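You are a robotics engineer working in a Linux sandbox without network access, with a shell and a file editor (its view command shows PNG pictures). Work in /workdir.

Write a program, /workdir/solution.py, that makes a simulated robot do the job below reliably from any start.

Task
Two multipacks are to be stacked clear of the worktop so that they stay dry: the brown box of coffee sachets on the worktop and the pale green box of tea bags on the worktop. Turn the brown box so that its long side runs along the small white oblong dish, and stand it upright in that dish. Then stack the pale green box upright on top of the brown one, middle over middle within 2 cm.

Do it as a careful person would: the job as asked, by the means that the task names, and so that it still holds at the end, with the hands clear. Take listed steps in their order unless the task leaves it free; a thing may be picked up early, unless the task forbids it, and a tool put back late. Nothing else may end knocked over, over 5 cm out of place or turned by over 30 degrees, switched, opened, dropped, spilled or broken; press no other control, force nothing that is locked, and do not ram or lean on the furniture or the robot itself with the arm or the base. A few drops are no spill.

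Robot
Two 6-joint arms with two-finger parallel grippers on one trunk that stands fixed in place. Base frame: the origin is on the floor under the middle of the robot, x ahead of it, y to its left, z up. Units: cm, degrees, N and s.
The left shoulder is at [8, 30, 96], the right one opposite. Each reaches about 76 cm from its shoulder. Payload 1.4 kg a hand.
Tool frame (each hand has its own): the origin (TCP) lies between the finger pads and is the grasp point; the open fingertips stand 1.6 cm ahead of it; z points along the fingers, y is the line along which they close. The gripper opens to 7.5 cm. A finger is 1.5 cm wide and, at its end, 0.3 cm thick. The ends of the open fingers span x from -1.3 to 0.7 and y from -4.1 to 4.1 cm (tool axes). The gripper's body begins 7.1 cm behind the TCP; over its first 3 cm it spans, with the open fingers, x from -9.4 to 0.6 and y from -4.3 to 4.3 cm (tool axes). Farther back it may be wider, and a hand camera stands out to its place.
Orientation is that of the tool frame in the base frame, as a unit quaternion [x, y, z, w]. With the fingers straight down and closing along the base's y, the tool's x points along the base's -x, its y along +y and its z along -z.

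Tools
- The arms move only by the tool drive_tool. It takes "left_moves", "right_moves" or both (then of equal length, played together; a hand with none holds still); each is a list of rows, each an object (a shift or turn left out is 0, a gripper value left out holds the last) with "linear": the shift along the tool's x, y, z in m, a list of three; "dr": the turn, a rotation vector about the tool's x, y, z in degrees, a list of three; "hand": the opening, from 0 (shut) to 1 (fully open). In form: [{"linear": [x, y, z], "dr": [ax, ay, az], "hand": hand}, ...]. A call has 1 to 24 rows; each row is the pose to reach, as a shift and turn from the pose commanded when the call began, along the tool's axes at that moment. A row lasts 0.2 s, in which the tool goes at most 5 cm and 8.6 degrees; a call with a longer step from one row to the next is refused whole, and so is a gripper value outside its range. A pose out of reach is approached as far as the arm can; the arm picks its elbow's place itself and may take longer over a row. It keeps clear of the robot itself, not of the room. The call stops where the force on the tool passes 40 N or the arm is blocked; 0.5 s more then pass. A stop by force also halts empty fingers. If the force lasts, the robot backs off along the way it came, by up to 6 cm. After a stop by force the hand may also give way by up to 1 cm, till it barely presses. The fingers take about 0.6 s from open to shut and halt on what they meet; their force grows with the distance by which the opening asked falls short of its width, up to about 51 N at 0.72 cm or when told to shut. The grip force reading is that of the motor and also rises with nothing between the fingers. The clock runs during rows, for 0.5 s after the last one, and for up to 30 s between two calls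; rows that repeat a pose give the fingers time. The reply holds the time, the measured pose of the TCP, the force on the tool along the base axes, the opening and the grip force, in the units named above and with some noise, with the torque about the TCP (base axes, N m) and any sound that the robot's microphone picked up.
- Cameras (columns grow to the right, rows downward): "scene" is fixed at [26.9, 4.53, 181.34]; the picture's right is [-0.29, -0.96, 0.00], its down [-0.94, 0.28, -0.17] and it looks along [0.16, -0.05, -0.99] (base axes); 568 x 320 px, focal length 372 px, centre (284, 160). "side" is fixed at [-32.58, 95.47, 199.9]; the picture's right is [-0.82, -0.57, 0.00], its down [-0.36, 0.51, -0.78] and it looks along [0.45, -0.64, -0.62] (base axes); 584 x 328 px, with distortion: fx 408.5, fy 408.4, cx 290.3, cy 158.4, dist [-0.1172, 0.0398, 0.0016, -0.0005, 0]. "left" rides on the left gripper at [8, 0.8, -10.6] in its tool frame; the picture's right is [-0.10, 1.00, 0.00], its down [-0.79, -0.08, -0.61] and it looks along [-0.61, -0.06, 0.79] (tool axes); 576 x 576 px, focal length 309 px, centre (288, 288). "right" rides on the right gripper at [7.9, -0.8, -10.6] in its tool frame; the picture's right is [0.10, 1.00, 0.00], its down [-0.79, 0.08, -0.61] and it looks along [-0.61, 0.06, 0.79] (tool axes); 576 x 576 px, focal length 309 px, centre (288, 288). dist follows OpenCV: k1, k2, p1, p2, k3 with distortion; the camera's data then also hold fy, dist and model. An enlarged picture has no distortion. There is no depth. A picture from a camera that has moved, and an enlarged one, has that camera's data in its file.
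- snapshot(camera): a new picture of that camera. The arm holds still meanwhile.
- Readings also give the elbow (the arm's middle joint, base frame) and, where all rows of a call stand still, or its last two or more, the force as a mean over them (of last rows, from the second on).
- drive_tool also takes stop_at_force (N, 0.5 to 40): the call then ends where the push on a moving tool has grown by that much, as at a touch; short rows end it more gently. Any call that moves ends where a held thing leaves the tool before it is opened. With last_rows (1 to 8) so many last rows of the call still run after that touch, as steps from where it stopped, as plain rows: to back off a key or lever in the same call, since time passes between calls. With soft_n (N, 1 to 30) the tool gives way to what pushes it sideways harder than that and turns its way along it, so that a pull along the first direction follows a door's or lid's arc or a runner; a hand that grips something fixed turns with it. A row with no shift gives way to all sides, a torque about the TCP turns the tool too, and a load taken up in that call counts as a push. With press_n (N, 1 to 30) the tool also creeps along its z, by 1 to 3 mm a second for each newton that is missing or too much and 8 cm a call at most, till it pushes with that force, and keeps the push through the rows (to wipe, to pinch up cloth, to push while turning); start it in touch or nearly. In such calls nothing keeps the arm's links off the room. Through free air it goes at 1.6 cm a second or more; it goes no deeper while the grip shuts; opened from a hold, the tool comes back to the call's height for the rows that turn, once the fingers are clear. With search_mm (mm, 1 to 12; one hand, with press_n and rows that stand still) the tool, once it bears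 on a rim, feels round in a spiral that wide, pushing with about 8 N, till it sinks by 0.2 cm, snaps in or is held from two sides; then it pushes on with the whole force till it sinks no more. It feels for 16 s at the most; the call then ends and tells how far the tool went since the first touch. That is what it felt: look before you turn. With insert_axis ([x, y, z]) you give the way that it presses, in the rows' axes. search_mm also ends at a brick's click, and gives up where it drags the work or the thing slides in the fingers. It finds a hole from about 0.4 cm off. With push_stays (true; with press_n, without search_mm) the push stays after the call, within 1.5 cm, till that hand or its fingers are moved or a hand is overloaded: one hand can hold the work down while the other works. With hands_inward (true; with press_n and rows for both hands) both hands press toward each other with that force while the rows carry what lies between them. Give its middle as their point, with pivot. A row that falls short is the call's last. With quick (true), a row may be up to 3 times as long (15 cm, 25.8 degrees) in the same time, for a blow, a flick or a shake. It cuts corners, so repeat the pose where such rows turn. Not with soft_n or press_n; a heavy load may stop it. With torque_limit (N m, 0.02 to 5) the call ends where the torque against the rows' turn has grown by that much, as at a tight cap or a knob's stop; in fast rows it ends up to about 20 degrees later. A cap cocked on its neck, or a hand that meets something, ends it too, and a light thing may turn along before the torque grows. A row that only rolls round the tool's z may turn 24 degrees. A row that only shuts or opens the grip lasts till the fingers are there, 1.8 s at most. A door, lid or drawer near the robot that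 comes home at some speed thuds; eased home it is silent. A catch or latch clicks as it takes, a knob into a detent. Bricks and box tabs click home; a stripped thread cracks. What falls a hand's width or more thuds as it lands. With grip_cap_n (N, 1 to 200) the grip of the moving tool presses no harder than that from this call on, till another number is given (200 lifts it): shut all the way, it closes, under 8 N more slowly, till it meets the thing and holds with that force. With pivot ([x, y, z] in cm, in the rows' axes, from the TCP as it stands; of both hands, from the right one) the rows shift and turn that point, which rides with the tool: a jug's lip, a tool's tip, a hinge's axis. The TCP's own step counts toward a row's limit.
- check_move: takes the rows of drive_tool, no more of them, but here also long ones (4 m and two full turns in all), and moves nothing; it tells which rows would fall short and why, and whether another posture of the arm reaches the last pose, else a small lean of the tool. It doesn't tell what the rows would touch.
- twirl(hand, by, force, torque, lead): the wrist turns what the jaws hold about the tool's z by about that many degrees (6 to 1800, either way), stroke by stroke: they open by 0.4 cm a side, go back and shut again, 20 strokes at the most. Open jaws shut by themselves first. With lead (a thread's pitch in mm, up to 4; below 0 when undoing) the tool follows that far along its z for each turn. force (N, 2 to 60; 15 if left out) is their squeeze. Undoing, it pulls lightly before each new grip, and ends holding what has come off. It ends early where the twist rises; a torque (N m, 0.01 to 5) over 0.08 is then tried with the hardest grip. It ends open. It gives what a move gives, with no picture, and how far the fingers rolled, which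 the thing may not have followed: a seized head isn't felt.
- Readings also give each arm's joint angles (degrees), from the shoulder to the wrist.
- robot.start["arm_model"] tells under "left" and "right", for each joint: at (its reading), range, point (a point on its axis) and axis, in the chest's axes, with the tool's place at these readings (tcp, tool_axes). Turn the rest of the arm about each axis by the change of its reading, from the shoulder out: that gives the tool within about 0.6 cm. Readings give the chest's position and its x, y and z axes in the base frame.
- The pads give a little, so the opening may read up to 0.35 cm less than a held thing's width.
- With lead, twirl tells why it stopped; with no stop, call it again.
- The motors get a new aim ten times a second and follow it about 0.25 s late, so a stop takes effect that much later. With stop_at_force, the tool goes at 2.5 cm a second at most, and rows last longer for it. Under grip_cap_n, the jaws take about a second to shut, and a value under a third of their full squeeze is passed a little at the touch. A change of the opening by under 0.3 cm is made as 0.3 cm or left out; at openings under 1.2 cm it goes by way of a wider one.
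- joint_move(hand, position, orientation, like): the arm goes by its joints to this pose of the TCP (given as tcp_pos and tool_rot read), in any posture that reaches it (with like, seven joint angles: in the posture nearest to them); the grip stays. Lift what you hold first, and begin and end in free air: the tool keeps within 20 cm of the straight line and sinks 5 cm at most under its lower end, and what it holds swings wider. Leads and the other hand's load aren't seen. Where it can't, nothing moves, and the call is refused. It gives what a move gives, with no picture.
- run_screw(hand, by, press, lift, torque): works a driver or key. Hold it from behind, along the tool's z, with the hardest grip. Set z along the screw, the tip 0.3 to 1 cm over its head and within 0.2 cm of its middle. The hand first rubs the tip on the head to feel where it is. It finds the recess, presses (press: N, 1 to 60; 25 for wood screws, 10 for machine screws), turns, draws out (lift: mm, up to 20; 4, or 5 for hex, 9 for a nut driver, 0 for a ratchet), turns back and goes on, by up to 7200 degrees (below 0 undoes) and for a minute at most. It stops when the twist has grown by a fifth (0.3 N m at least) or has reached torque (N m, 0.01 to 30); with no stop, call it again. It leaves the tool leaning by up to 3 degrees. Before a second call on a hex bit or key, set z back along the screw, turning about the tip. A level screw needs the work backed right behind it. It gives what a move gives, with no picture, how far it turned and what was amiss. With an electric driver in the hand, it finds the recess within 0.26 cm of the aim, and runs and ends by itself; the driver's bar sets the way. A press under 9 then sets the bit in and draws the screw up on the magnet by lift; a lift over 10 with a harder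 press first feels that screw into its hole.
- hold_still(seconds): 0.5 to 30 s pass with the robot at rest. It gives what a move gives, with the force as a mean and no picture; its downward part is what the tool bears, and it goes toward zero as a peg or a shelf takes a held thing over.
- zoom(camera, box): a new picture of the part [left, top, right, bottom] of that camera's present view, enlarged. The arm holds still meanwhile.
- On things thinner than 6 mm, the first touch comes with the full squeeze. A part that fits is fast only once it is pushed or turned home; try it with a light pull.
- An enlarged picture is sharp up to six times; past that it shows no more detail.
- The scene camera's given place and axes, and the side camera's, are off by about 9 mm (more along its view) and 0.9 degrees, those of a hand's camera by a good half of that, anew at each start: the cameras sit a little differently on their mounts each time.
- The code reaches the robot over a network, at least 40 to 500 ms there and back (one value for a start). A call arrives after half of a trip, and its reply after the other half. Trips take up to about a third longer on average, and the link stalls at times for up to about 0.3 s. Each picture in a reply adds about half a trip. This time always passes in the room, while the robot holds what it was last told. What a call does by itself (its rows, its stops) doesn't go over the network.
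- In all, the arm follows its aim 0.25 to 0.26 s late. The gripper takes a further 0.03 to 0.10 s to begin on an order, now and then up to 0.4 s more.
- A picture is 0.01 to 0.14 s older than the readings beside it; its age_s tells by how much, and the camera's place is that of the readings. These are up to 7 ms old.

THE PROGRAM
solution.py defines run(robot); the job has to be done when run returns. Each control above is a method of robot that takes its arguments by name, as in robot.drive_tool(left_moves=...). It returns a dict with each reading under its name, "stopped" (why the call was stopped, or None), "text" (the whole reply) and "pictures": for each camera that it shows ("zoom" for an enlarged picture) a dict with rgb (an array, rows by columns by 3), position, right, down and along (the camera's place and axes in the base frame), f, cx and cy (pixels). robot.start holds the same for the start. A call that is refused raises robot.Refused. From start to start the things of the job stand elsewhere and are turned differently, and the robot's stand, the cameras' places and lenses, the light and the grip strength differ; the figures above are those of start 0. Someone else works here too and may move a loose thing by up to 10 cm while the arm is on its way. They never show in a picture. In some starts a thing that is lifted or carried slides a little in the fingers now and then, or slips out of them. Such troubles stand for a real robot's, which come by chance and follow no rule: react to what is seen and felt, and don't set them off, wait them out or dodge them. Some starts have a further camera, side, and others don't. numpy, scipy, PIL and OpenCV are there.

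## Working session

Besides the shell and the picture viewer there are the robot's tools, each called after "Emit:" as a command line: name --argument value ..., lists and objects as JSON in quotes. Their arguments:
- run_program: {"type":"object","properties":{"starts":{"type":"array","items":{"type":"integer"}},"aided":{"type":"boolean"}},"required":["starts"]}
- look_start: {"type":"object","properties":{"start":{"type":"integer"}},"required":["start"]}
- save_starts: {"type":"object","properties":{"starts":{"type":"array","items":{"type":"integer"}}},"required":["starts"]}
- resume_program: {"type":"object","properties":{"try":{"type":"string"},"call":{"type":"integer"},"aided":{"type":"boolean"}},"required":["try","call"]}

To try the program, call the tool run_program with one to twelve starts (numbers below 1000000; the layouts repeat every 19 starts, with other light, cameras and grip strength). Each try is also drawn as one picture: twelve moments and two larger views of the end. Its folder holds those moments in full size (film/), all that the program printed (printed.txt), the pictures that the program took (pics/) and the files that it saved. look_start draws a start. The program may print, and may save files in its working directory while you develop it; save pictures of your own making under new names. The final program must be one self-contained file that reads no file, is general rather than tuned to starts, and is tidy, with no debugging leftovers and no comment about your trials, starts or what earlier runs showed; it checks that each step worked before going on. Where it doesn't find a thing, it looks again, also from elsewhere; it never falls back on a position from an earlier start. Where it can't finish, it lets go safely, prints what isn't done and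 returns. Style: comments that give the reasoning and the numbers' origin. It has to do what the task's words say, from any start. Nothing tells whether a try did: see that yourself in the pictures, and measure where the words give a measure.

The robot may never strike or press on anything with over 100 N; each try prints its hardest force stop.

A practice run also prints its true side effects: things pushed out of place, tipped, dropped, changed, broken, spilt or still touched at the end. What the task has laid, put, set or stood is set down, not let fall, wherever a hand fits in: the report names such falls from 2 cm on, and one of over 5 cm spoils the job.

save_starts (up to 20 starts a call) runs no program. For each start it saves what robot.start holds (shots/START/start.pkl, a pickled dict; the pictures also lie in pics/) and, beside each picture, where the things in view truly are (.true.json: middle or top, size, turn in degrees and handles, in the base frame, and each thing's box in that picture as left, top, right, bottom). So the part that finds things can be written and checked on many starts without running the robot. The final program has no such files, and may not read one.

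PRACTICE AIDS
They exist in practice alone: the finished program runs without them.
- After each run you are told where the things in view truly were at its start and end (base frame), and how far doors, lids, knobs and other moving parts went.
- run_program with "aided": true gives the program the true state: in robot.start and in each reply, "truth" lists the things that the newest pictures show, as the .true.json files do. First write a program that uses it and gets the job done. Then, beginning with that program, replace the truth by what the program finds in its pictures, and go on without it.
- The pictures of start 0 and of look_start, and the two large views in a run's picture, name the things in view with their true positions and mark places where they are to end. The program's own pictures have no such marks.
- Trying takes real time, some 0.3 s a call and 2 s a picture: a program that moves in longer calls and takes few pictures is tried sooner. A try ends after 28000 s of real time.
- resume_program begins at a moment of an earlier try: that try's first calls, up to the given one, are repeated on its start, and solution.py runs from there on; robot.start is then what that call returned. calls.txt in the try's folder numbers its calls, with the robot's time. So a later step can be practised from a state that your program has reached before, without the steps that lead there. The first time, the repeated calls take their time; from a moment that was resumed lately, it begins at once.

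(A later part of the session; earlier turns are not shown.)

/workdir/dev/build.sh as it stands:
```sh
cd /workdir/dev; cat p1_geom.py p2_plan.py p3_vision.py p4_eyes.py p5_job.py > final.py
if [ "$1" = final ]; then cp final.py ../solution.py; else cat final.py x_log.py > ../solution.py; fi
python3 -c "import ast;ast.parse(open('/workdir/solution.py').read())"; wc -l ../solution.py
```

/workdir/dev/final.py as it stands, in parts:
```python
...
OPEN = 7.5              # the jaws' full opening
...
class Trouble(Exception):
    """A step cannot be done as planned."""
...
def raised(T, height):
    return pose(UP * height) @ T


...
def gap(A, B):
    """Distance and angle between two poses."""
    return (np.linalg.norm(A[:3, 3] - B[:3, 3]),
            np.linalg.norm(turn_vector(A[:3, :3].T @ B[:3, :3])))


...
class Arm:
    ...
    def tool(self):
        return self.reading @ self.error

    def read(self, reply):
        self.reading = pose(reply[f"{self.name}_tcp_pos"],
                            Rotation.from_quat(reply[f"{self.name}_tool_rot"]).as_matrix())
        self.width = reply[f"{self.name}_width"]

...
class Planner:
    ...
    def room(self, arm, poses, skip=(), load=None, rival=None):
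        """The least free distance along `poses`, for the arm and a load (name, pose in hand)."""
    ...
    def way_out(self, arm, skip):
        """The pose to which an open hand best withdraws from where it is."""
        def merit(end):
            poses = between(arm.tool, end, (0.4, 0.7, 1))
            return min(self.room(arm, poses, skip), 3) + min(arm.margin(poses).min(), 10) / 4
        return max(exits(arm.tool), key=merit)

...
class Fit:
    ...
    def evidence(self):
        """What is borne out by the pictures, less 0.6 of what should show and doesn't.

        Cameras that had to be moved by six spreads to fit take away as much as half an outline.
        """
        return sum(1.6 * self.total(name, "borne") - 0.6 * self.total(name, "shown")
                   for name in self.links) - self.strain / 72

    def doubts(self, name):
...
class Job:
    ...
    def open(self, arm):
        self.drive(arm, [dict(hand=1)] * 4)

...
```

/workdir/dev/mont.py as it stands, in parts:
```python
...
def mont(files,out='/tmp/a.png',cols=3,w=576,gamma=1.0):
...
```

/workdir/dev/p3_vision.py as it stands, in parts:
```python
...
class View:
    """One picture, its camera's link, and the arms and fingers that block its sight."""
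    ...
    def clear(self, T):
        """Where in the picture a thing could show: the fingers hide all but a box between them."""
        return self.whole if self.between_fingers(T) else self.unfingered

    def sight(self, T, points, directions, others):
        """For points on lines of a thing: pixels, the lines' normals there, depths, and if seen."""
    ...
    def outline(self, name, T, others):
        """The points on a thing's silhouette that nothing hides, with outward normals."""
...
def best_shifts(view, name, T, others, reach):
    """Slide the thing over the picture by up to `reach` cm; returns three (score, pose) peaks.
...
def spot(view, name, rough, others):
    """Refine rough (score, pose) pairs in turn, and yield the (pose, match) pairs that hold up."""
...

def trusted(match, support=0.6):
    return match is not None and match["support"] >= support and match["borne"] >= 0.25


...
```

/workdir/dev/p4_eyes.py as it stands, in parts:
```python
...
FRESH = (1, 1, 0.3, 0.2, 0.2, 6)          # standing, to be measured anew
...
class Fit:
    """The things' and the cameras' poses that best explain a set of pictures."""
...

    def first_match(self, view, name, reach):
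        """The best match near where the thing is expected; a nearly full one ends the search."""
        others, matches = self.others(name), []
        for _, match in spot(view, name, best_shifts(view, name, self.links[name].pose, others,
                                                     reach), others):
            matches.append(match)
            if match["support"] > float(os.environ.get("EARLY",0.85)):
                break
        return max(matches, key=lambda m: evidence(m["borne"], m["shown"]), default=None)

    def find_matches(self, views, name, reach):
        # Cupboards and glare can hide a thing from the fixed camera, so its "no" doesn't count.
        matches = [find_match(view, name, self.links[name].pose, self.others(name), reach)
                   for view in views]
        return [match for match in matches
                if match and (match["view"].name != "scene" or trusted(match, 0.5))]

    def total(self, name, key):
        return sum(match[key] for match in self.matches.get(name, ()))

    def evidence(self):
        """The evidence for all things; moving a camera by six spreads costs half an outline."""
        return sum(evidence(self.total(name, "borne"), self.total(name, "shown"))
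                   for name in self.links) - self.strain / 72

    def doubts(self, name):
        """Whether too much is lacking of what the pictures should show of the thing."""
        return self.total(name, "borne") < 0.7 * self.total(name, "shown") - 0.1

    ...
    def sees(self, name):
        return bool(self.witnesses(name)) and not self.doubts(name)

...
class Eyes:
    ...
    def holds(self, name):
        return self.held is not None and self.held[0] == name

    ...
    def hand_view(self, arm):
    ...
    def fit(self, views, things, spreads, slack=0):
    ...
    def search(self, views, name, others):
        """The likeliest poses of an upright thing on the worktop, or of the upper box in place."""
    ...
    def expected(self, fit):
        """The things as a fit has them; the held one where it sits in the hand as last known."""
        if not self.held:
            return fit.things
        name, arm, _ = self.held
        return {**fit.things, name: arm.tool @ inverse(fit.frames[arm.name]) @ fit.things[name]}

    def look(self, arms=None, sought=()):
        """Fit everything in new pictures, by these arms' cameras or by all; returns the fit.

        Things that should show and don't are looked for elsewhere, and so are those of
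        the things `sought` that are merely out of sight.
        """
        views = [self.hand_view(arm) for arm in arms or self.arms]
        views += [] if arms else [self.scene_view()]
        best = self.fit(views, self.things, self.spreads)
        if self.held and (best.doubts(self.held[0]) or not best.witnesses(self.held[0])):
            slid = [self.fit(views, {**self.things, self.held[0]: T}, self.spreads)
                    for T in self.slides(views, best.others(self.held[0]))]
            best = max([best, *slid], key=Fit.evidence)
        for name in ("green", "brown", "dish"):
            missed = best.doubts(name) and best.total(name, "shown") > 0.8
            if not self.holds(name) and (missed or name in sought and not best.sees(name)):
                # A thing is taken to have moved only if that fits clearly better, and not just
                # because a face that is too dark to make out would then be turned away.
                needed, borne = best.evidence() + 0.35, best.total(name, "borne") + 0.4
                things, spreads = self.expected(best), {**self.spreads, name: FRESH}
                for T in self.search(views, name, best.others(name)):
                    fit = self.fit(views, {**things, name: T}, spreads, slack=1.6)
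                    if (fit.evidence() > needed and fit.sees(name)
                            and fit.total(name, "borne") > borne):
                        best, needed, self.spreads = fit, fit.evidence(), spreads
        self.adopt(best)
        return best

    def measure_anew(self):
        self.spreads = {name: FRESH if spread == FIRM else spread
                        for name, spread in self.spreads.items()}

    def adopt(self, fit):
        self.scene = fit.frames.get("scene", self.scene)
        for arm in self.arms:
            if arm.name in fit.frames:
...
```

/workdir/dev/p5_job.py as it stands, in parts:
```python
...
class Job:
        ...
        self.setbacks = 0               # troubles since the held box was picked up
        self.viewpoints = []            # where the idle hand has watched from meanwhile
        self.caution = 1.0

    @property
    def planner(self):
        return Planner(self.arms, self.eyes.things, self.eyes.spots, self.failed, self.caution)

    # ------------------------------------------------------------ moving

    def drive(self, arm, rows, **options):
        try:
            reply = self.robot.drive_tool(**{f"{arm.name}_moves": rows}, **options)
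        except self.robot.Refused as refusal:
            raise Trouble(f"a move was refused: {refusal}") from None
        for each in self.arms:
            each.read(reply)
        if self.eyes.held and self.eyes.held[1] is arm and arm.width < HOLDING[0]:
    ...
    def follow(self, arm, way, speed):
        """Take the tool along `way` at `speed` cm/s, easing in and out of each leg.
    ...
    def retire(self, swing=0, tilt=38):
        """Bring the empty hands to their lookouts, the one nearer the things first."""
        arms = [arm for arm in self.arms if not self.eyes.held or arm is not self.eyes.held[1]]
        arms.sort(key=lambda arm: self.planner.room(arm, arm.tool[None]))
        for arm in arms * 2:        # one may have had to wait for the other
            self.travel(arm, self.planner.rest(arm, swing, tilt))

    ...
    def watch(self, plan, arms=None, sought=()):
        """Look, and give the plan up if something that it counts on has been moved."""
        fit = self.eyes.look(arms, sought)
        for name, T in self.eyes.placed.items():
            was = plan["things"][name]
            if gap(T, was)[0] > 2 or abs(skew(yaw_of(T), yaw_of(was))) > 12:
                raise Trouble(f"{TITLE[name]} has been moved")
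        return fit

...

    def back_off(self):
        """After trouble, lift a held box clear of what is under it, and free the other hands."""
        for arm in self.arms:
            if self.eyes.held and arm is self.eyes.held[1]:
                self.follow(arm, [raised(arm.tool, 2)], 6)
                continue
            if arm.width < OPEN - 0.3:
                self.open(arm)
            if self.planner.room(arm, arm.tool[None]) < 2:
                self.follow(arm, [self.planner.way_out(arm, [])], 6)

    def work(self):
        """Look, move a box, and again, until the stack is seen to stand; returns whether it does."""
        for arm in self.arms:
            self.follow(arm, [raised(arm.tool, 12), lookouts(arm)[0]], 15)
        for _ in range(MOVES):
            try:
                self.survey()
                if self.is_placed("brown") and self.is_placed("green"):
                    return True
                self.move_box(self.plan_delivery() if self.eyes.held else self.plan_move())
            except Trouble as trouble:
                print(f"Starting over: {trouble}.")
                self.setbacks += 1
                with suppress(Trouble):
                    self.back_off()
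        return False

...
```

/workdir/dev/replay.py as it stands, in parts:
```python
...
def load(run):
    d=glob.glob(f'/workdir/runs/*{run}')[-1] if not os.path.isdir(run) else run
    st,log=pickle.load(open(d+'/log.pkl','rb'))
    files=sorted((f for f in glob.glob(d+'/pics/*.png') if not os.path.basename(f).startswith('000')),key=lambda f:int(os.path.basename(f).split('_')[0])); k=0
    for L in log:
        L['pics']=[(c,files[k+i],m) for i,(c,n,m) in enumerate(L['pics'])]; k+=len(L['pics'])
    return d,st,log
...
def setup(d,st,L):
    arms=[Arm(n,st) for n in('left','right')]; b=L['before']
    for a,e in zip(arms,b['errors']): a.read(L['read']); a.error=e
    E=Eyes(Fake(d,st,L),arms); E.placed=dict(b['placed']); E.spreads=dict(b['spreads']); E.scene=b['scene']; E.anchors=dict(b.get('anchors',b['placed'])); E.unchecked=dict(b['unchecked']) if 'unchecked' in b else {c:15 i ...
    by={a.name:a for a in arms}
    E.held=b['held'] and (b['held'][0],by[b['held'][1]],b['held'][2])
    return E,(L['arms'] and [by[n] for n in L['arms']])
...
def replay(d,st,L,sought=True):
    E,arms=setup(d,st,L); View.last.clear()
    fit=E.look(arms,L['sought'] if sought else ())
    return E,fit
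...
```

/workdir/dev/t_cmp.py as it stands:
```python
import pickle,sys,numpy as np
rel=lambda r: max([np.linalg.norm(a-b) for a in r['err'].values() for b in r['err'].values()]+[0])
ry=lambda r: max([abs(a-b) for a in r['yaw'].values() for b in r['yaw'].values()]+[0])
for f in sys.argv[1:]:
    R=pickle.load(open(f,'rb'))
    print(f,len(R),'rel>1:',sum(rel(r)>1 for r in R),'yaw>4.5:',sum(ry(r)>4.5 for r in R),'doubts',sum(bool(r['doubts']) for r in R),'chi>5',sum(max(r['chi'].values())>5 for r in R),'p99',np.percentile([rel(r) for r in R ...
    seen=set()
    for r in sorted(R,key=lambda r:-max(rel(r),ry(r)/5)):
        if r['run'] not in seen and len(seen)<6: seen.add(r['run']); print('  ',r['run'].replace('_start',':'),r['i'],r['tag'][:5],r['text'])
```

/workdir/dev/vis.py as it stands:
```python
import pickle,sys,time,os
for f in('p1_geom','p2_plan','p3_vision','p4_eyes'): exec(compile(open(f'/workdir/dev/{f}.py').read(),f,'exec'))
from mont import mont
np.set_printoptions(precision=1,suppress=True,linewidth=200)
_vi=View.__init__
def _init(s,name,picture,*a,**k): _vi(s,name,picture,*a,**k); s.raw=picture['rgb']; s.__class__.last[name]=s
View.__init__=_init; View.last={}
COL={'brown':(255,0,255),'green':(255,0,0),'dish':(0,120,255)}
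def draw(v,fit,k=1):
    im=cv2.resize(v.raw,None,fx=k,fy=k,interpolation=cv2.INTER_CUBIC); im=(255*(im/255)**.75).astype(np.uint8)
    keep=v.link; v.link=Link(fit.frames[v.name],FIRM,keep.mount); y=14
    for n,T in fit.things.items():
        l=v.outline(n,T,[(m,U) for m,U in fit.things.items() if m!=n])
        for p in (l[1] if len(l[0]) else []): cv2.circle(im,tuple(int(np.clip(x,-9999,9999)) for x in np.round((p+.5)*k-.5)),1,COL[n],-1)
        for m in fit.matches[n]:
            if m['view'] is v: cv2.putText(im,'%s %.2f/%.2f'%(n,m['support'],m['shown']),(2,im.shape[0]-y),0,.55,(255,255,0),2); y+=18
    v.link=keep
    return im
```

```bash
cd /workdir/dev; export OMP_NUM_THREADS=1; python3 - <<'E'
def rep(s,a,b):
    assert s.count(a)==1,(a,s.count(a)); return s.replace(a,b)
e=open('p4_eyes.py').read()
a=e.index('    def first_match'); b=e.index('    def find_matches')
e=e[:a]+'''    def first_match(self, view, name, reach):
        """The first nearly full match near where the thing is expected, or else the likeliest."""
        others, likeliest = self.others(name), None
        rough = best_shifts(view, name, self.links[name].pose, others, reach)
        for _, match in spot(view, name, rough, others):
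            if match["support"] > 0.85 and (not likeliest or match["borne"] > likeliest["borne"]):
                return match
            likeliest = likeliest or match
        return likeliest

'''+e[b:]
e=rep(e,'''        """The evidence for all things; moving a camera by six spreads costs half an outline."""
        return sum(evidence(self.total(name, "borne"), self.total(name, "shown"))
                   for name in self.links) - self.strain / 72
''','''        """What is borne out by the pictures, less 0.6 of what should show and doesn't.

        Cameras that had to be moved by six spreads to fit take away as much as half an outline.
        """
        return sum(1.6 * self.total(name, "borne") - 0.6 * self.total(name, "shown")
                   for name in self.links) - self.strain / 72
''')
e=rep(e,'''            missed = best.doubts(name) and best.total(name, "shown") > 0.8
''','''            missed = best.total(name, "shown") > max(0.8, 2.5 * best.total(name, "borne"))
''')
e=rep(e,'''        Things that should show and don't are looked for elsewhere, and so are those of
        the things `sought` that are merely out of sight.
''','''        Things that should show and mostly don't are looked for elsewhere, and so are those
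        of the things `sought` that are merely in doubt or out of sight.
''')
open('p4_eyes.py','w').write(e)
v=open('p3_vision.py').read()
a=v.index('def evidence'); b=v.index('def trusted'); v=v[:a]+v[b:]
open('p3_vision.py','w').write(v)
E
N=0 python3 t_all.py '00[6789]*' | head -2; python3 t_cmp.py /tmp/all.pkl
```

```text
1600 time [ 0.25  0.37  9.41 11.93]
rel [0.28 0.5  0.85 7.58] yaw [ 1.    2.36  5.99 27.87] chi [0.66 1.62 2.77 4.36] scene [0.42 1.04 2.66 3.84]
/tmp/all.pkl 1600 rel>1: 9 yaw>4.5: 35 doubts 30 chi>5 0 p99 0.85 [2.4 6. ]
   009:29 3 pick b:lr2.6  g:r1.3   d:l1.0   g[ 1.1  7.2 -0.1] 28 b[ 0.4 -0.2  0. ] -0 d[ 0.4 -0.4 -0. ] 0
   007:8 19 pick b:r1.3   g:r1.8   d:r0.4   b[ 0.3 -0.8 -0.1] -6 d[ 0.3 -0.4  0. ] 0 g[0.3 0.  0. ] 3
   008:7 33 pick b:r0.3   g:r1.4   d:0.0    d[ 0.2 -0.   0. ] 0 g[0.1 0.3 0.1] 8 b[ 0.2 -0.   0. ] -1
   007:4 14 pick b:0.0    g:r0.8   d:0.0    g[ 0.  -0.1  0. ] 8 b[ 0.4 -0.1 -0. ] -1 d[ 0.2 -0.2  0. ] 1
   009:26 15 pick b:r1.4   g:r1.5   d:0.1    b[ 1.1 -0.  -0.1] -5 d[ 0.7  0.3 -0. ] 0 g[ 0.5  0.9 -0. ] 2
   008:18 17 pick b:r1.3   g:r2.3   d:r0.4   b[ 0.2 -0.2 -0.1] -5 d[-0.5  0.6  0.1] 2 g[-0.1  0.5  0. ] 1
```

```bash
cd /workdir/dev; export OMP_NUM_THREADS=1; cat > t_dbg.py <<'E'
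exec(open('/workdir/dev/replay.py').read().rsplit('if __name__',1)[0])
ims=[]
for run,i in(('009_start29',3),('008_start7',33),('007_start8',19)):
    d,st,log=load(run)
    try: L=log[i]; E,arms=setup(d,st,L); View.last.clear()
    except Exception as x: print(x); continue
    views=[E.hand_view(a) for a in arms or E.arms]; fit=E.fit(views,E.things,E.spreads)
    print([(n,[(m['view'].name,'%.2f/%.2f'%(m['support'],m['shown'])) for m in fit.matches[n]]) for n in fit.matches],fit.evidence())
    ims+=[draw(views[-1],fit,2)[:800,200:1000]]
mont([np.ascontiguousarray(i) for i in ims],cols=3,w=560)
E
python3 t_dbg.py
```

```text
[('green', [('right', '0.25/2.60')]), ('brown', [('left', '1.00/1.47'), ('right', '0.99/1.10')]), ('dish', [('left', '0.95/1.00')])] 2.8699756213569803
[('dish', []), ('green', [('right', '0.88/1.60')]), ('brown', [('right', '0.74/0.34')])] 1.4323859273109438
[('brown', [('right', '0.85/1.54')]), ('dish', [('right', '1.00/0.42')]), ('green', [('right', '0.89/2.00')])] 3.2252167104311336
```

View /tmp/a.png

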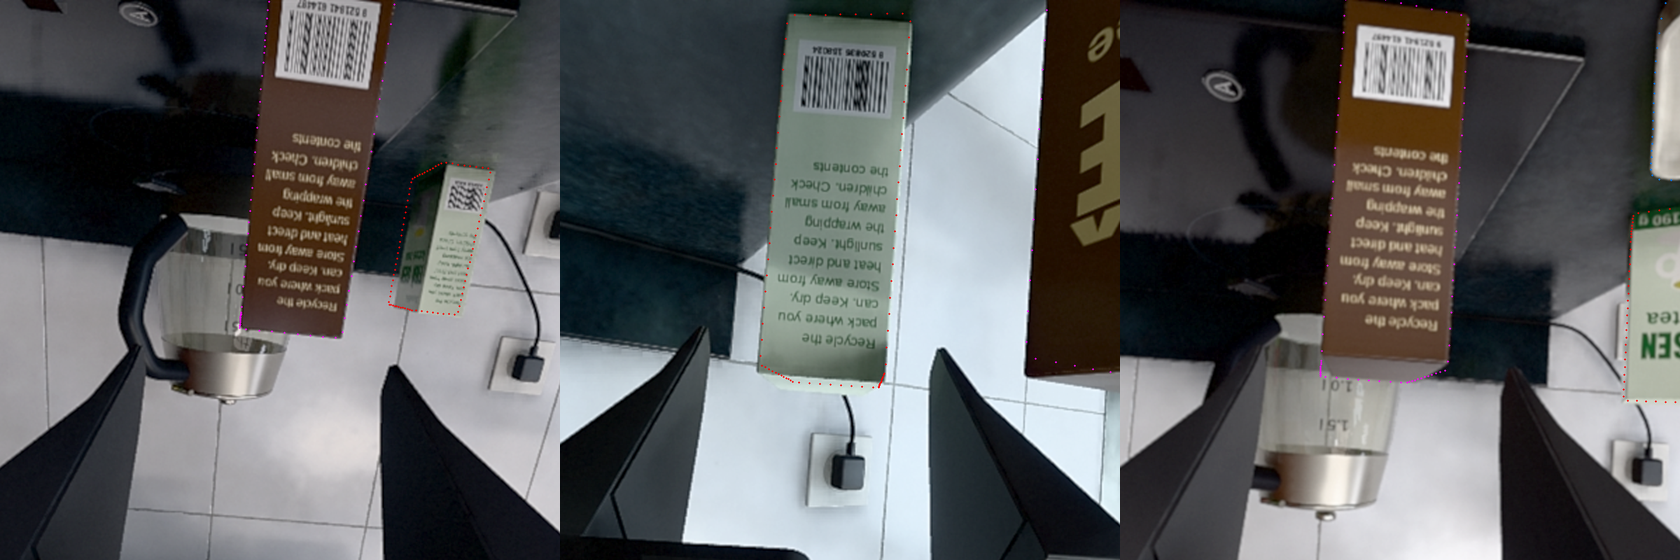

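```bash
cd /workdir/dev; export OMP_NUM_THREADS=1; python3 - <<'E'
def rep(s,a,b):
    assert s.count(a)==1,(a,s.count(a)); return s.replace(a,b)
e=open('p4_eyes.py').read()
a=e.index('        for name in ("green", "brown", "dish"):\n            missed'); b=e.index('    def measure_anew')
e=e[:a]+'''        for name in ("green", "brown", "dish"):
            missed = best.total(name, "shown") > max(0.8, 2.5 * best.total(name, "borne"))
            if not self.holds(name) and (missed or name in sought and not best.sees(name)):
                best = self.relocate(views, best, name, Fit.sees if name in sought else Fit.is_sure)
        self.adopt(best)
        return best

    def relocate(self, views, best, name, is_found):
        """The fit with one thing elsewhere, if that is clearly better than `best`.

        More of the thing has to be borne out there: it is not enough that a face which is
        too dark to make out would then be turned away.
        """
        needed, borne = best.evidence() + 0.35, best.total(name, "borne") + 0.4
        things, spreads = self.expected(best), {**self.spreads, name: FRESH}
        for T in self.search(views, name, best.others(name)):
            fit = self.fit(views, {**things, name: T}, spreads, slack=1.6)
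            if is_found(fit, name) and fit.evidence() > needed and fit.total(name, "borne") > borne:
                best, needed, self.spreads = fit, fit.evidence(), spreads
        return best

'''+e[b:]
e=rep(e,'''    def measure_anew(self):''','''    def has_strayed(self, arm):
        """Whether the hand's error has grown to twice what it can be; it is then forgotten."""
        strayed = gap(arm.error, np.eye(4))[1] > 12
        if strayed:
            arm.error, self.unchecked[arm.name] = np.eye(4), 100
        return strayed

    def measure_anew(self):''')
open('p4_eyes.py','w').write(e)
j=open('p5_job.py').read()
j=rep(j,'''        fit = self.eyes.look(arms, sought)
''','''        fit = self.eyes.look(arms, sought)
        for arm in self.arms:
            if self.eyes.has_strayed(arm):
                raise Trouble(f"the {arm.name} camera has lost its bearings")
''')
open('p5_job.py','w').write(j)
E
python3 chain.py 009_start29 0 12 | cut -c1-120; sed -n '/^#57/,/^#132/p' ../runs/009_start29/trace.txt | grep -v "^     #" | head -20 | cut -c1-170; grep -A4 "^#59" ../runs/009_start29/trace.txt | cut -c1-150; grep -B9 "#172 STOP" ../runs/009_start27/trace.txt | cut -c1-110
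```

```text
0 surve b:lrs5.5 g:lrs5.4 d:lrs2.7 g[ 0.4 -0.3  0.1] -1 b[ 0.4 -0.4  0. ] 1 d[ 0.3 -0.4  0. ] -0 l[0.2 0.1 0.3][ 0.1  0.
1 pick b:lr3.0  g:?1.0   d:l0.9   g[ 0.4 -0.3  0.1] -1 b[ 0.4 -0.3  0. ] 1 d[ 0.3 -0.4 -0. ] -0 l[0.4 0.5 0.3][-0.5  1.2
2 surve b:lrs5.7 g:lrs5.5 d:lrs2.7 g[ 0.4 -0.3  0.1] -0 b[ 0.4 -0.4  0. ] 0 d[ 0.4 -0.4 -0. ] -0 l[0.2 0.3 0.4][ 0.3  0.
3 pick b:lr2.6  g:?0.4   d:l1.0   g[ 0.4 -0.3  0.1] -0 b[ 0.4 -0.3  0. ] -0 d[ 0.4 -0.4 -0. ] 0 l[0.5 0.5 0.5][-0.9  1.1
4 surve b:lrs5.6 g:lrs5.6 d:lrs2.7 g[ 0.4 -0.3  0.1] -1 b[ 0.4 -0.4  0. ] 0 d[ 0.4 -0.4 -0.1] -0 l[0.2 0.3 0.4][ 0.3  0.
5 pick b:lr3.2  g:r0.8   d:l0.9   g[ 0.4 -0.2  0.1] -0 b[ 0.4 -0.3  0. ] 0 d[ 0.4 -0.4 -0.1] -0 l[0.2 0.4 0.3][-0.4  1.3
6 pick b:lr3.3  g:r0.8   d:l1.0   g[ 0.5 -0.3  0.1] 0 b[ 0.4 -0.4  0. ] 0 d[ 0.4 -0.4 -0. ] -1 l[0.2 0.4 0.3][-0.4  1.4 
7 pick b:r1.6   g:r0.8   d:0.1    g[ 0.4 -0.3  0.1] -0 b[ 0.4 -0.3 -0. ] 0 d[ 0.4 -0.4 -0. ] -1 r[ 0.3 -0.9  0.8][-3.2  
8 pick b:r1.3   g:r0.7   d:0.0    g[ 0.4 -0.3  0.1] 0 b[ 0.4 -0.3 -0. ] 0 d[ 0.4 -0.4 -0. ] -1 r[ 0.3 -1.   0.8][-3.1  0
9 pick b:r1.1   g:r0.7   d:0.0    g[ 0.4 -0.2  0.1] -1 b[ 0.4 -0.4 -0. ] 0 d[ 0.4 -0.4 -0. ] -1 r[ 0.4 -1.   0.8][-3.2  
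10 pick b:r1.4   g:r0.6   d:0.0    g[ 0.4 -0.2  0.1] -1 b[ 0.4 -0.4  0. ] 0 d[ 0.4 -0.4 -0. ] -1 r[ 0.4 -1.1  0.8][-3.2 
11 carry b:lr2.2  g:?0.9   d:l0.8   g[ 0.4 -0.2  0.1] -1 d[ 0.4 -0.5 -0. ] -0 b[ 0.4 -0.4  0.1] -2 l[0.2 0.5 0.2][-0.2  
12 surve b:lrs5.7 g:lrs5.6 d:lrs2.7 g[ 0.4 -0.3  0.2] -0 d[ 0.4 -0.4  0. ] -0 b[ 0.5 -0.4  0.1] 0 l[0.1 0.3 0.4][ 0.4  0
#57 t=118 carry
  L11 #59 1.1s b:lr2.2  g:r1.1   d:l0.8   g[-0.2  5.  -0.4] 31 d[ 0.4 -0.6 -0. ] -0 b[ 0.4 -0.3  0.2] -2
   TROUBLE the green box has been moved
#59 t=118 back_off
   #60 STOP stopped in row 3 (right hand): the held thing left the tool; the commanded pose is now the measured one None
   TROUBLE the brown box has slipped out of the fingers
#60 t=123 survey
   #61 STOP stopped in row 1 (right hand): the held thing left the tool; the commanded pose is now the measured one None
   TROUBLE the right hand was stopped: stopped in row 1 (right hand): the held thing left the tool; the commanded pose is now the measured one
#61 t=124 back_off
#63 t=130 survey
  L12 #68 0.3s b:lrs5.6 g:lr2.8  d:lrs2.7 g[-0.3  0.5  0.4] 16 d[ 0.6 -0.2  0.2] 0 b[ 0.6 -0.2  0.2] -1
#69 t=142 pick brown right True tilt 35 [37.5 -3.2 80.6] 59
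  L13 #72 0.2s b:lr3.3  g:r0.4   d:l1.1   g[-0.2  0.5  0.4] 16 d[ 0.4 -0.3 -0. ] 0 b[ 0.7 -0.1  0.1] -0
  L14 #75 0.1s b:r1.6   g:r0.6   d:0.1    g[-0.2  0.5  0.4] 16 d[ 0.4 -0.3 -0. ] 0 b[ 0.6 -0.1  0. ] -0
  L15 #77 0.1s b:r1.1   g:r0.3   d:0.0    g[-0.2  0.5  0.4] 16 d[ 0.4 -0.3 -0. ] 0 b[ 0.6 -0.2  0. ] -0
  L16 #80 0.1s b:r1.1   g:r0.3   d:0.0    g[-0.3  0.5  0.4] 16 d[ 0.4 -0.3 -0. ] 0 b[ 0.6 -0.2  0. ] -0
  L17 #82 0.1s b:r1.1   g:0.0    d:0.0    g[-0.3  0.5  0.4] 16 d[ 0.4 -0.3 -0. ] 0 b[ 0.6 -0.2  0. ] -0
#87 t=167 carry
  L18 #89 0.2s b:lr2.5  g:r0.7   d:l1.0   g[-0.2  0.5  0.4] 16 d[ 0.5 -0.3 -0. ] -0 b[ 0.7 -0.1  0.1] -0
#59 t=118 back_off
   #60 STOP stopped in row 3 (right hand): the held thing left the tool; the commanded pose is now the measured one None
   TROUBLE the brown box has slipped out of the fingers
#60 t=123 survey
   #61 STOP stopped in row 1 (right hand): the held thing left the tool; the commanded pose is now the measured one None
  L36 #162 0.1s b:r0.4   g:r0.9   d:0.0    d[ 0.8 -0.3  0. ] -0 g[ 0.9 -0.2 -0. ] 1 b[ 0.7 -0.3  0. ] -0
     #163 r go 2.5/1 miss [-0.   0.1  0. ]/0.3 w7.49 m28
  L37 #164 0.1s b:0.2    g:r0.9   d:0.0    d[ 0.8 -0.3  0. ] -0 g[ 0.9 -0.2 -0. ] 1 b[ 0.7 -0.3  0. ] -0
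     #166 r go 1.2/0 miss [-0.  -0.1 -1.1]/0.7 w4.42 m27
     #167 r go 1.4/1 miss [-0.3 -0.3 -1.3]/2.3 w4.42 m26
     #168 r go 3.3/2 miss [-0.3 -0.1 -1.4]/2.1 w4.42 m23
     #169 r go 1.5/2 miss [-0.1 -0.   0.4]/0.4 w4.42 m24
#169 t=182 carry
  L38 #171 0.3s b:l0.8   g:lr2.7  d:l0.4   d[ 0.8 -0.3  0. ] -0 b[ 0.8 -0.3 -0. ] 1 g[ 0.8 -0.3  0. ] -1
   #172 STOP stopped in row 5 (right hand): the held thing left the tool; the commanded pose is now the measur
```

```bash
cd /workdir/dev; python3 - <<'E'
j=open('p5_job.py').read()
a=j.index('    def back_off'); b=j.index('    def work')
j=j[:a]+'''    def back_off(self):
        """After trouble, lift a held box clear of what is under it, and free the empty hands."""
        if self.eyes.held:
            with suppress(Trouble):
                self.follow(self.eyes.held[1], [raised(self.eyes.held[1].tool, 2)], 6)
        for arm in self.empty_arms():
            with suppress(Trouble):
                if arm.width < OPEN - 0.3:
                    self.open(arm)
                if self.planner.room(arm, arm.tool[None]) < 2:
                    self.follow(arm, [self.planner.way_out(arm, [])], 6)

'''+j[b:]
def rep(s,a,b):
    assert s.count(a)==1,(a,s.count(a)); return s.replace(a,b)
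j=rep(j,'''                with suppress(Trouble):
                    self.back_off()
''','''                self.back_off()
''')
j=rep(j,'''        arms = [arm for arm in self.arms if not self.eyes.held or arm is not self.eyes.held[1]]
        arms.sort(key=lambda arm: self.planner.room(arm, arm.tool[None]))
''','''        arms = sorted(self.empty_arms(), key=lambda arm: self.planner.room(arm, arm.tool[None]))
''')
j=rep(j,'''    # ------------------------------------------------------------ moving
''','''    def empty_arms(self):
        return [arm for arm in self.arms if not self.eyes.held or arm is not self.eyes.held[1]]

    # ------------------------------------------------------------ moving
''')
open('p5_job.py','w').write(j)
E
sh build.sh
```

```text
1630 ../solution.py
```

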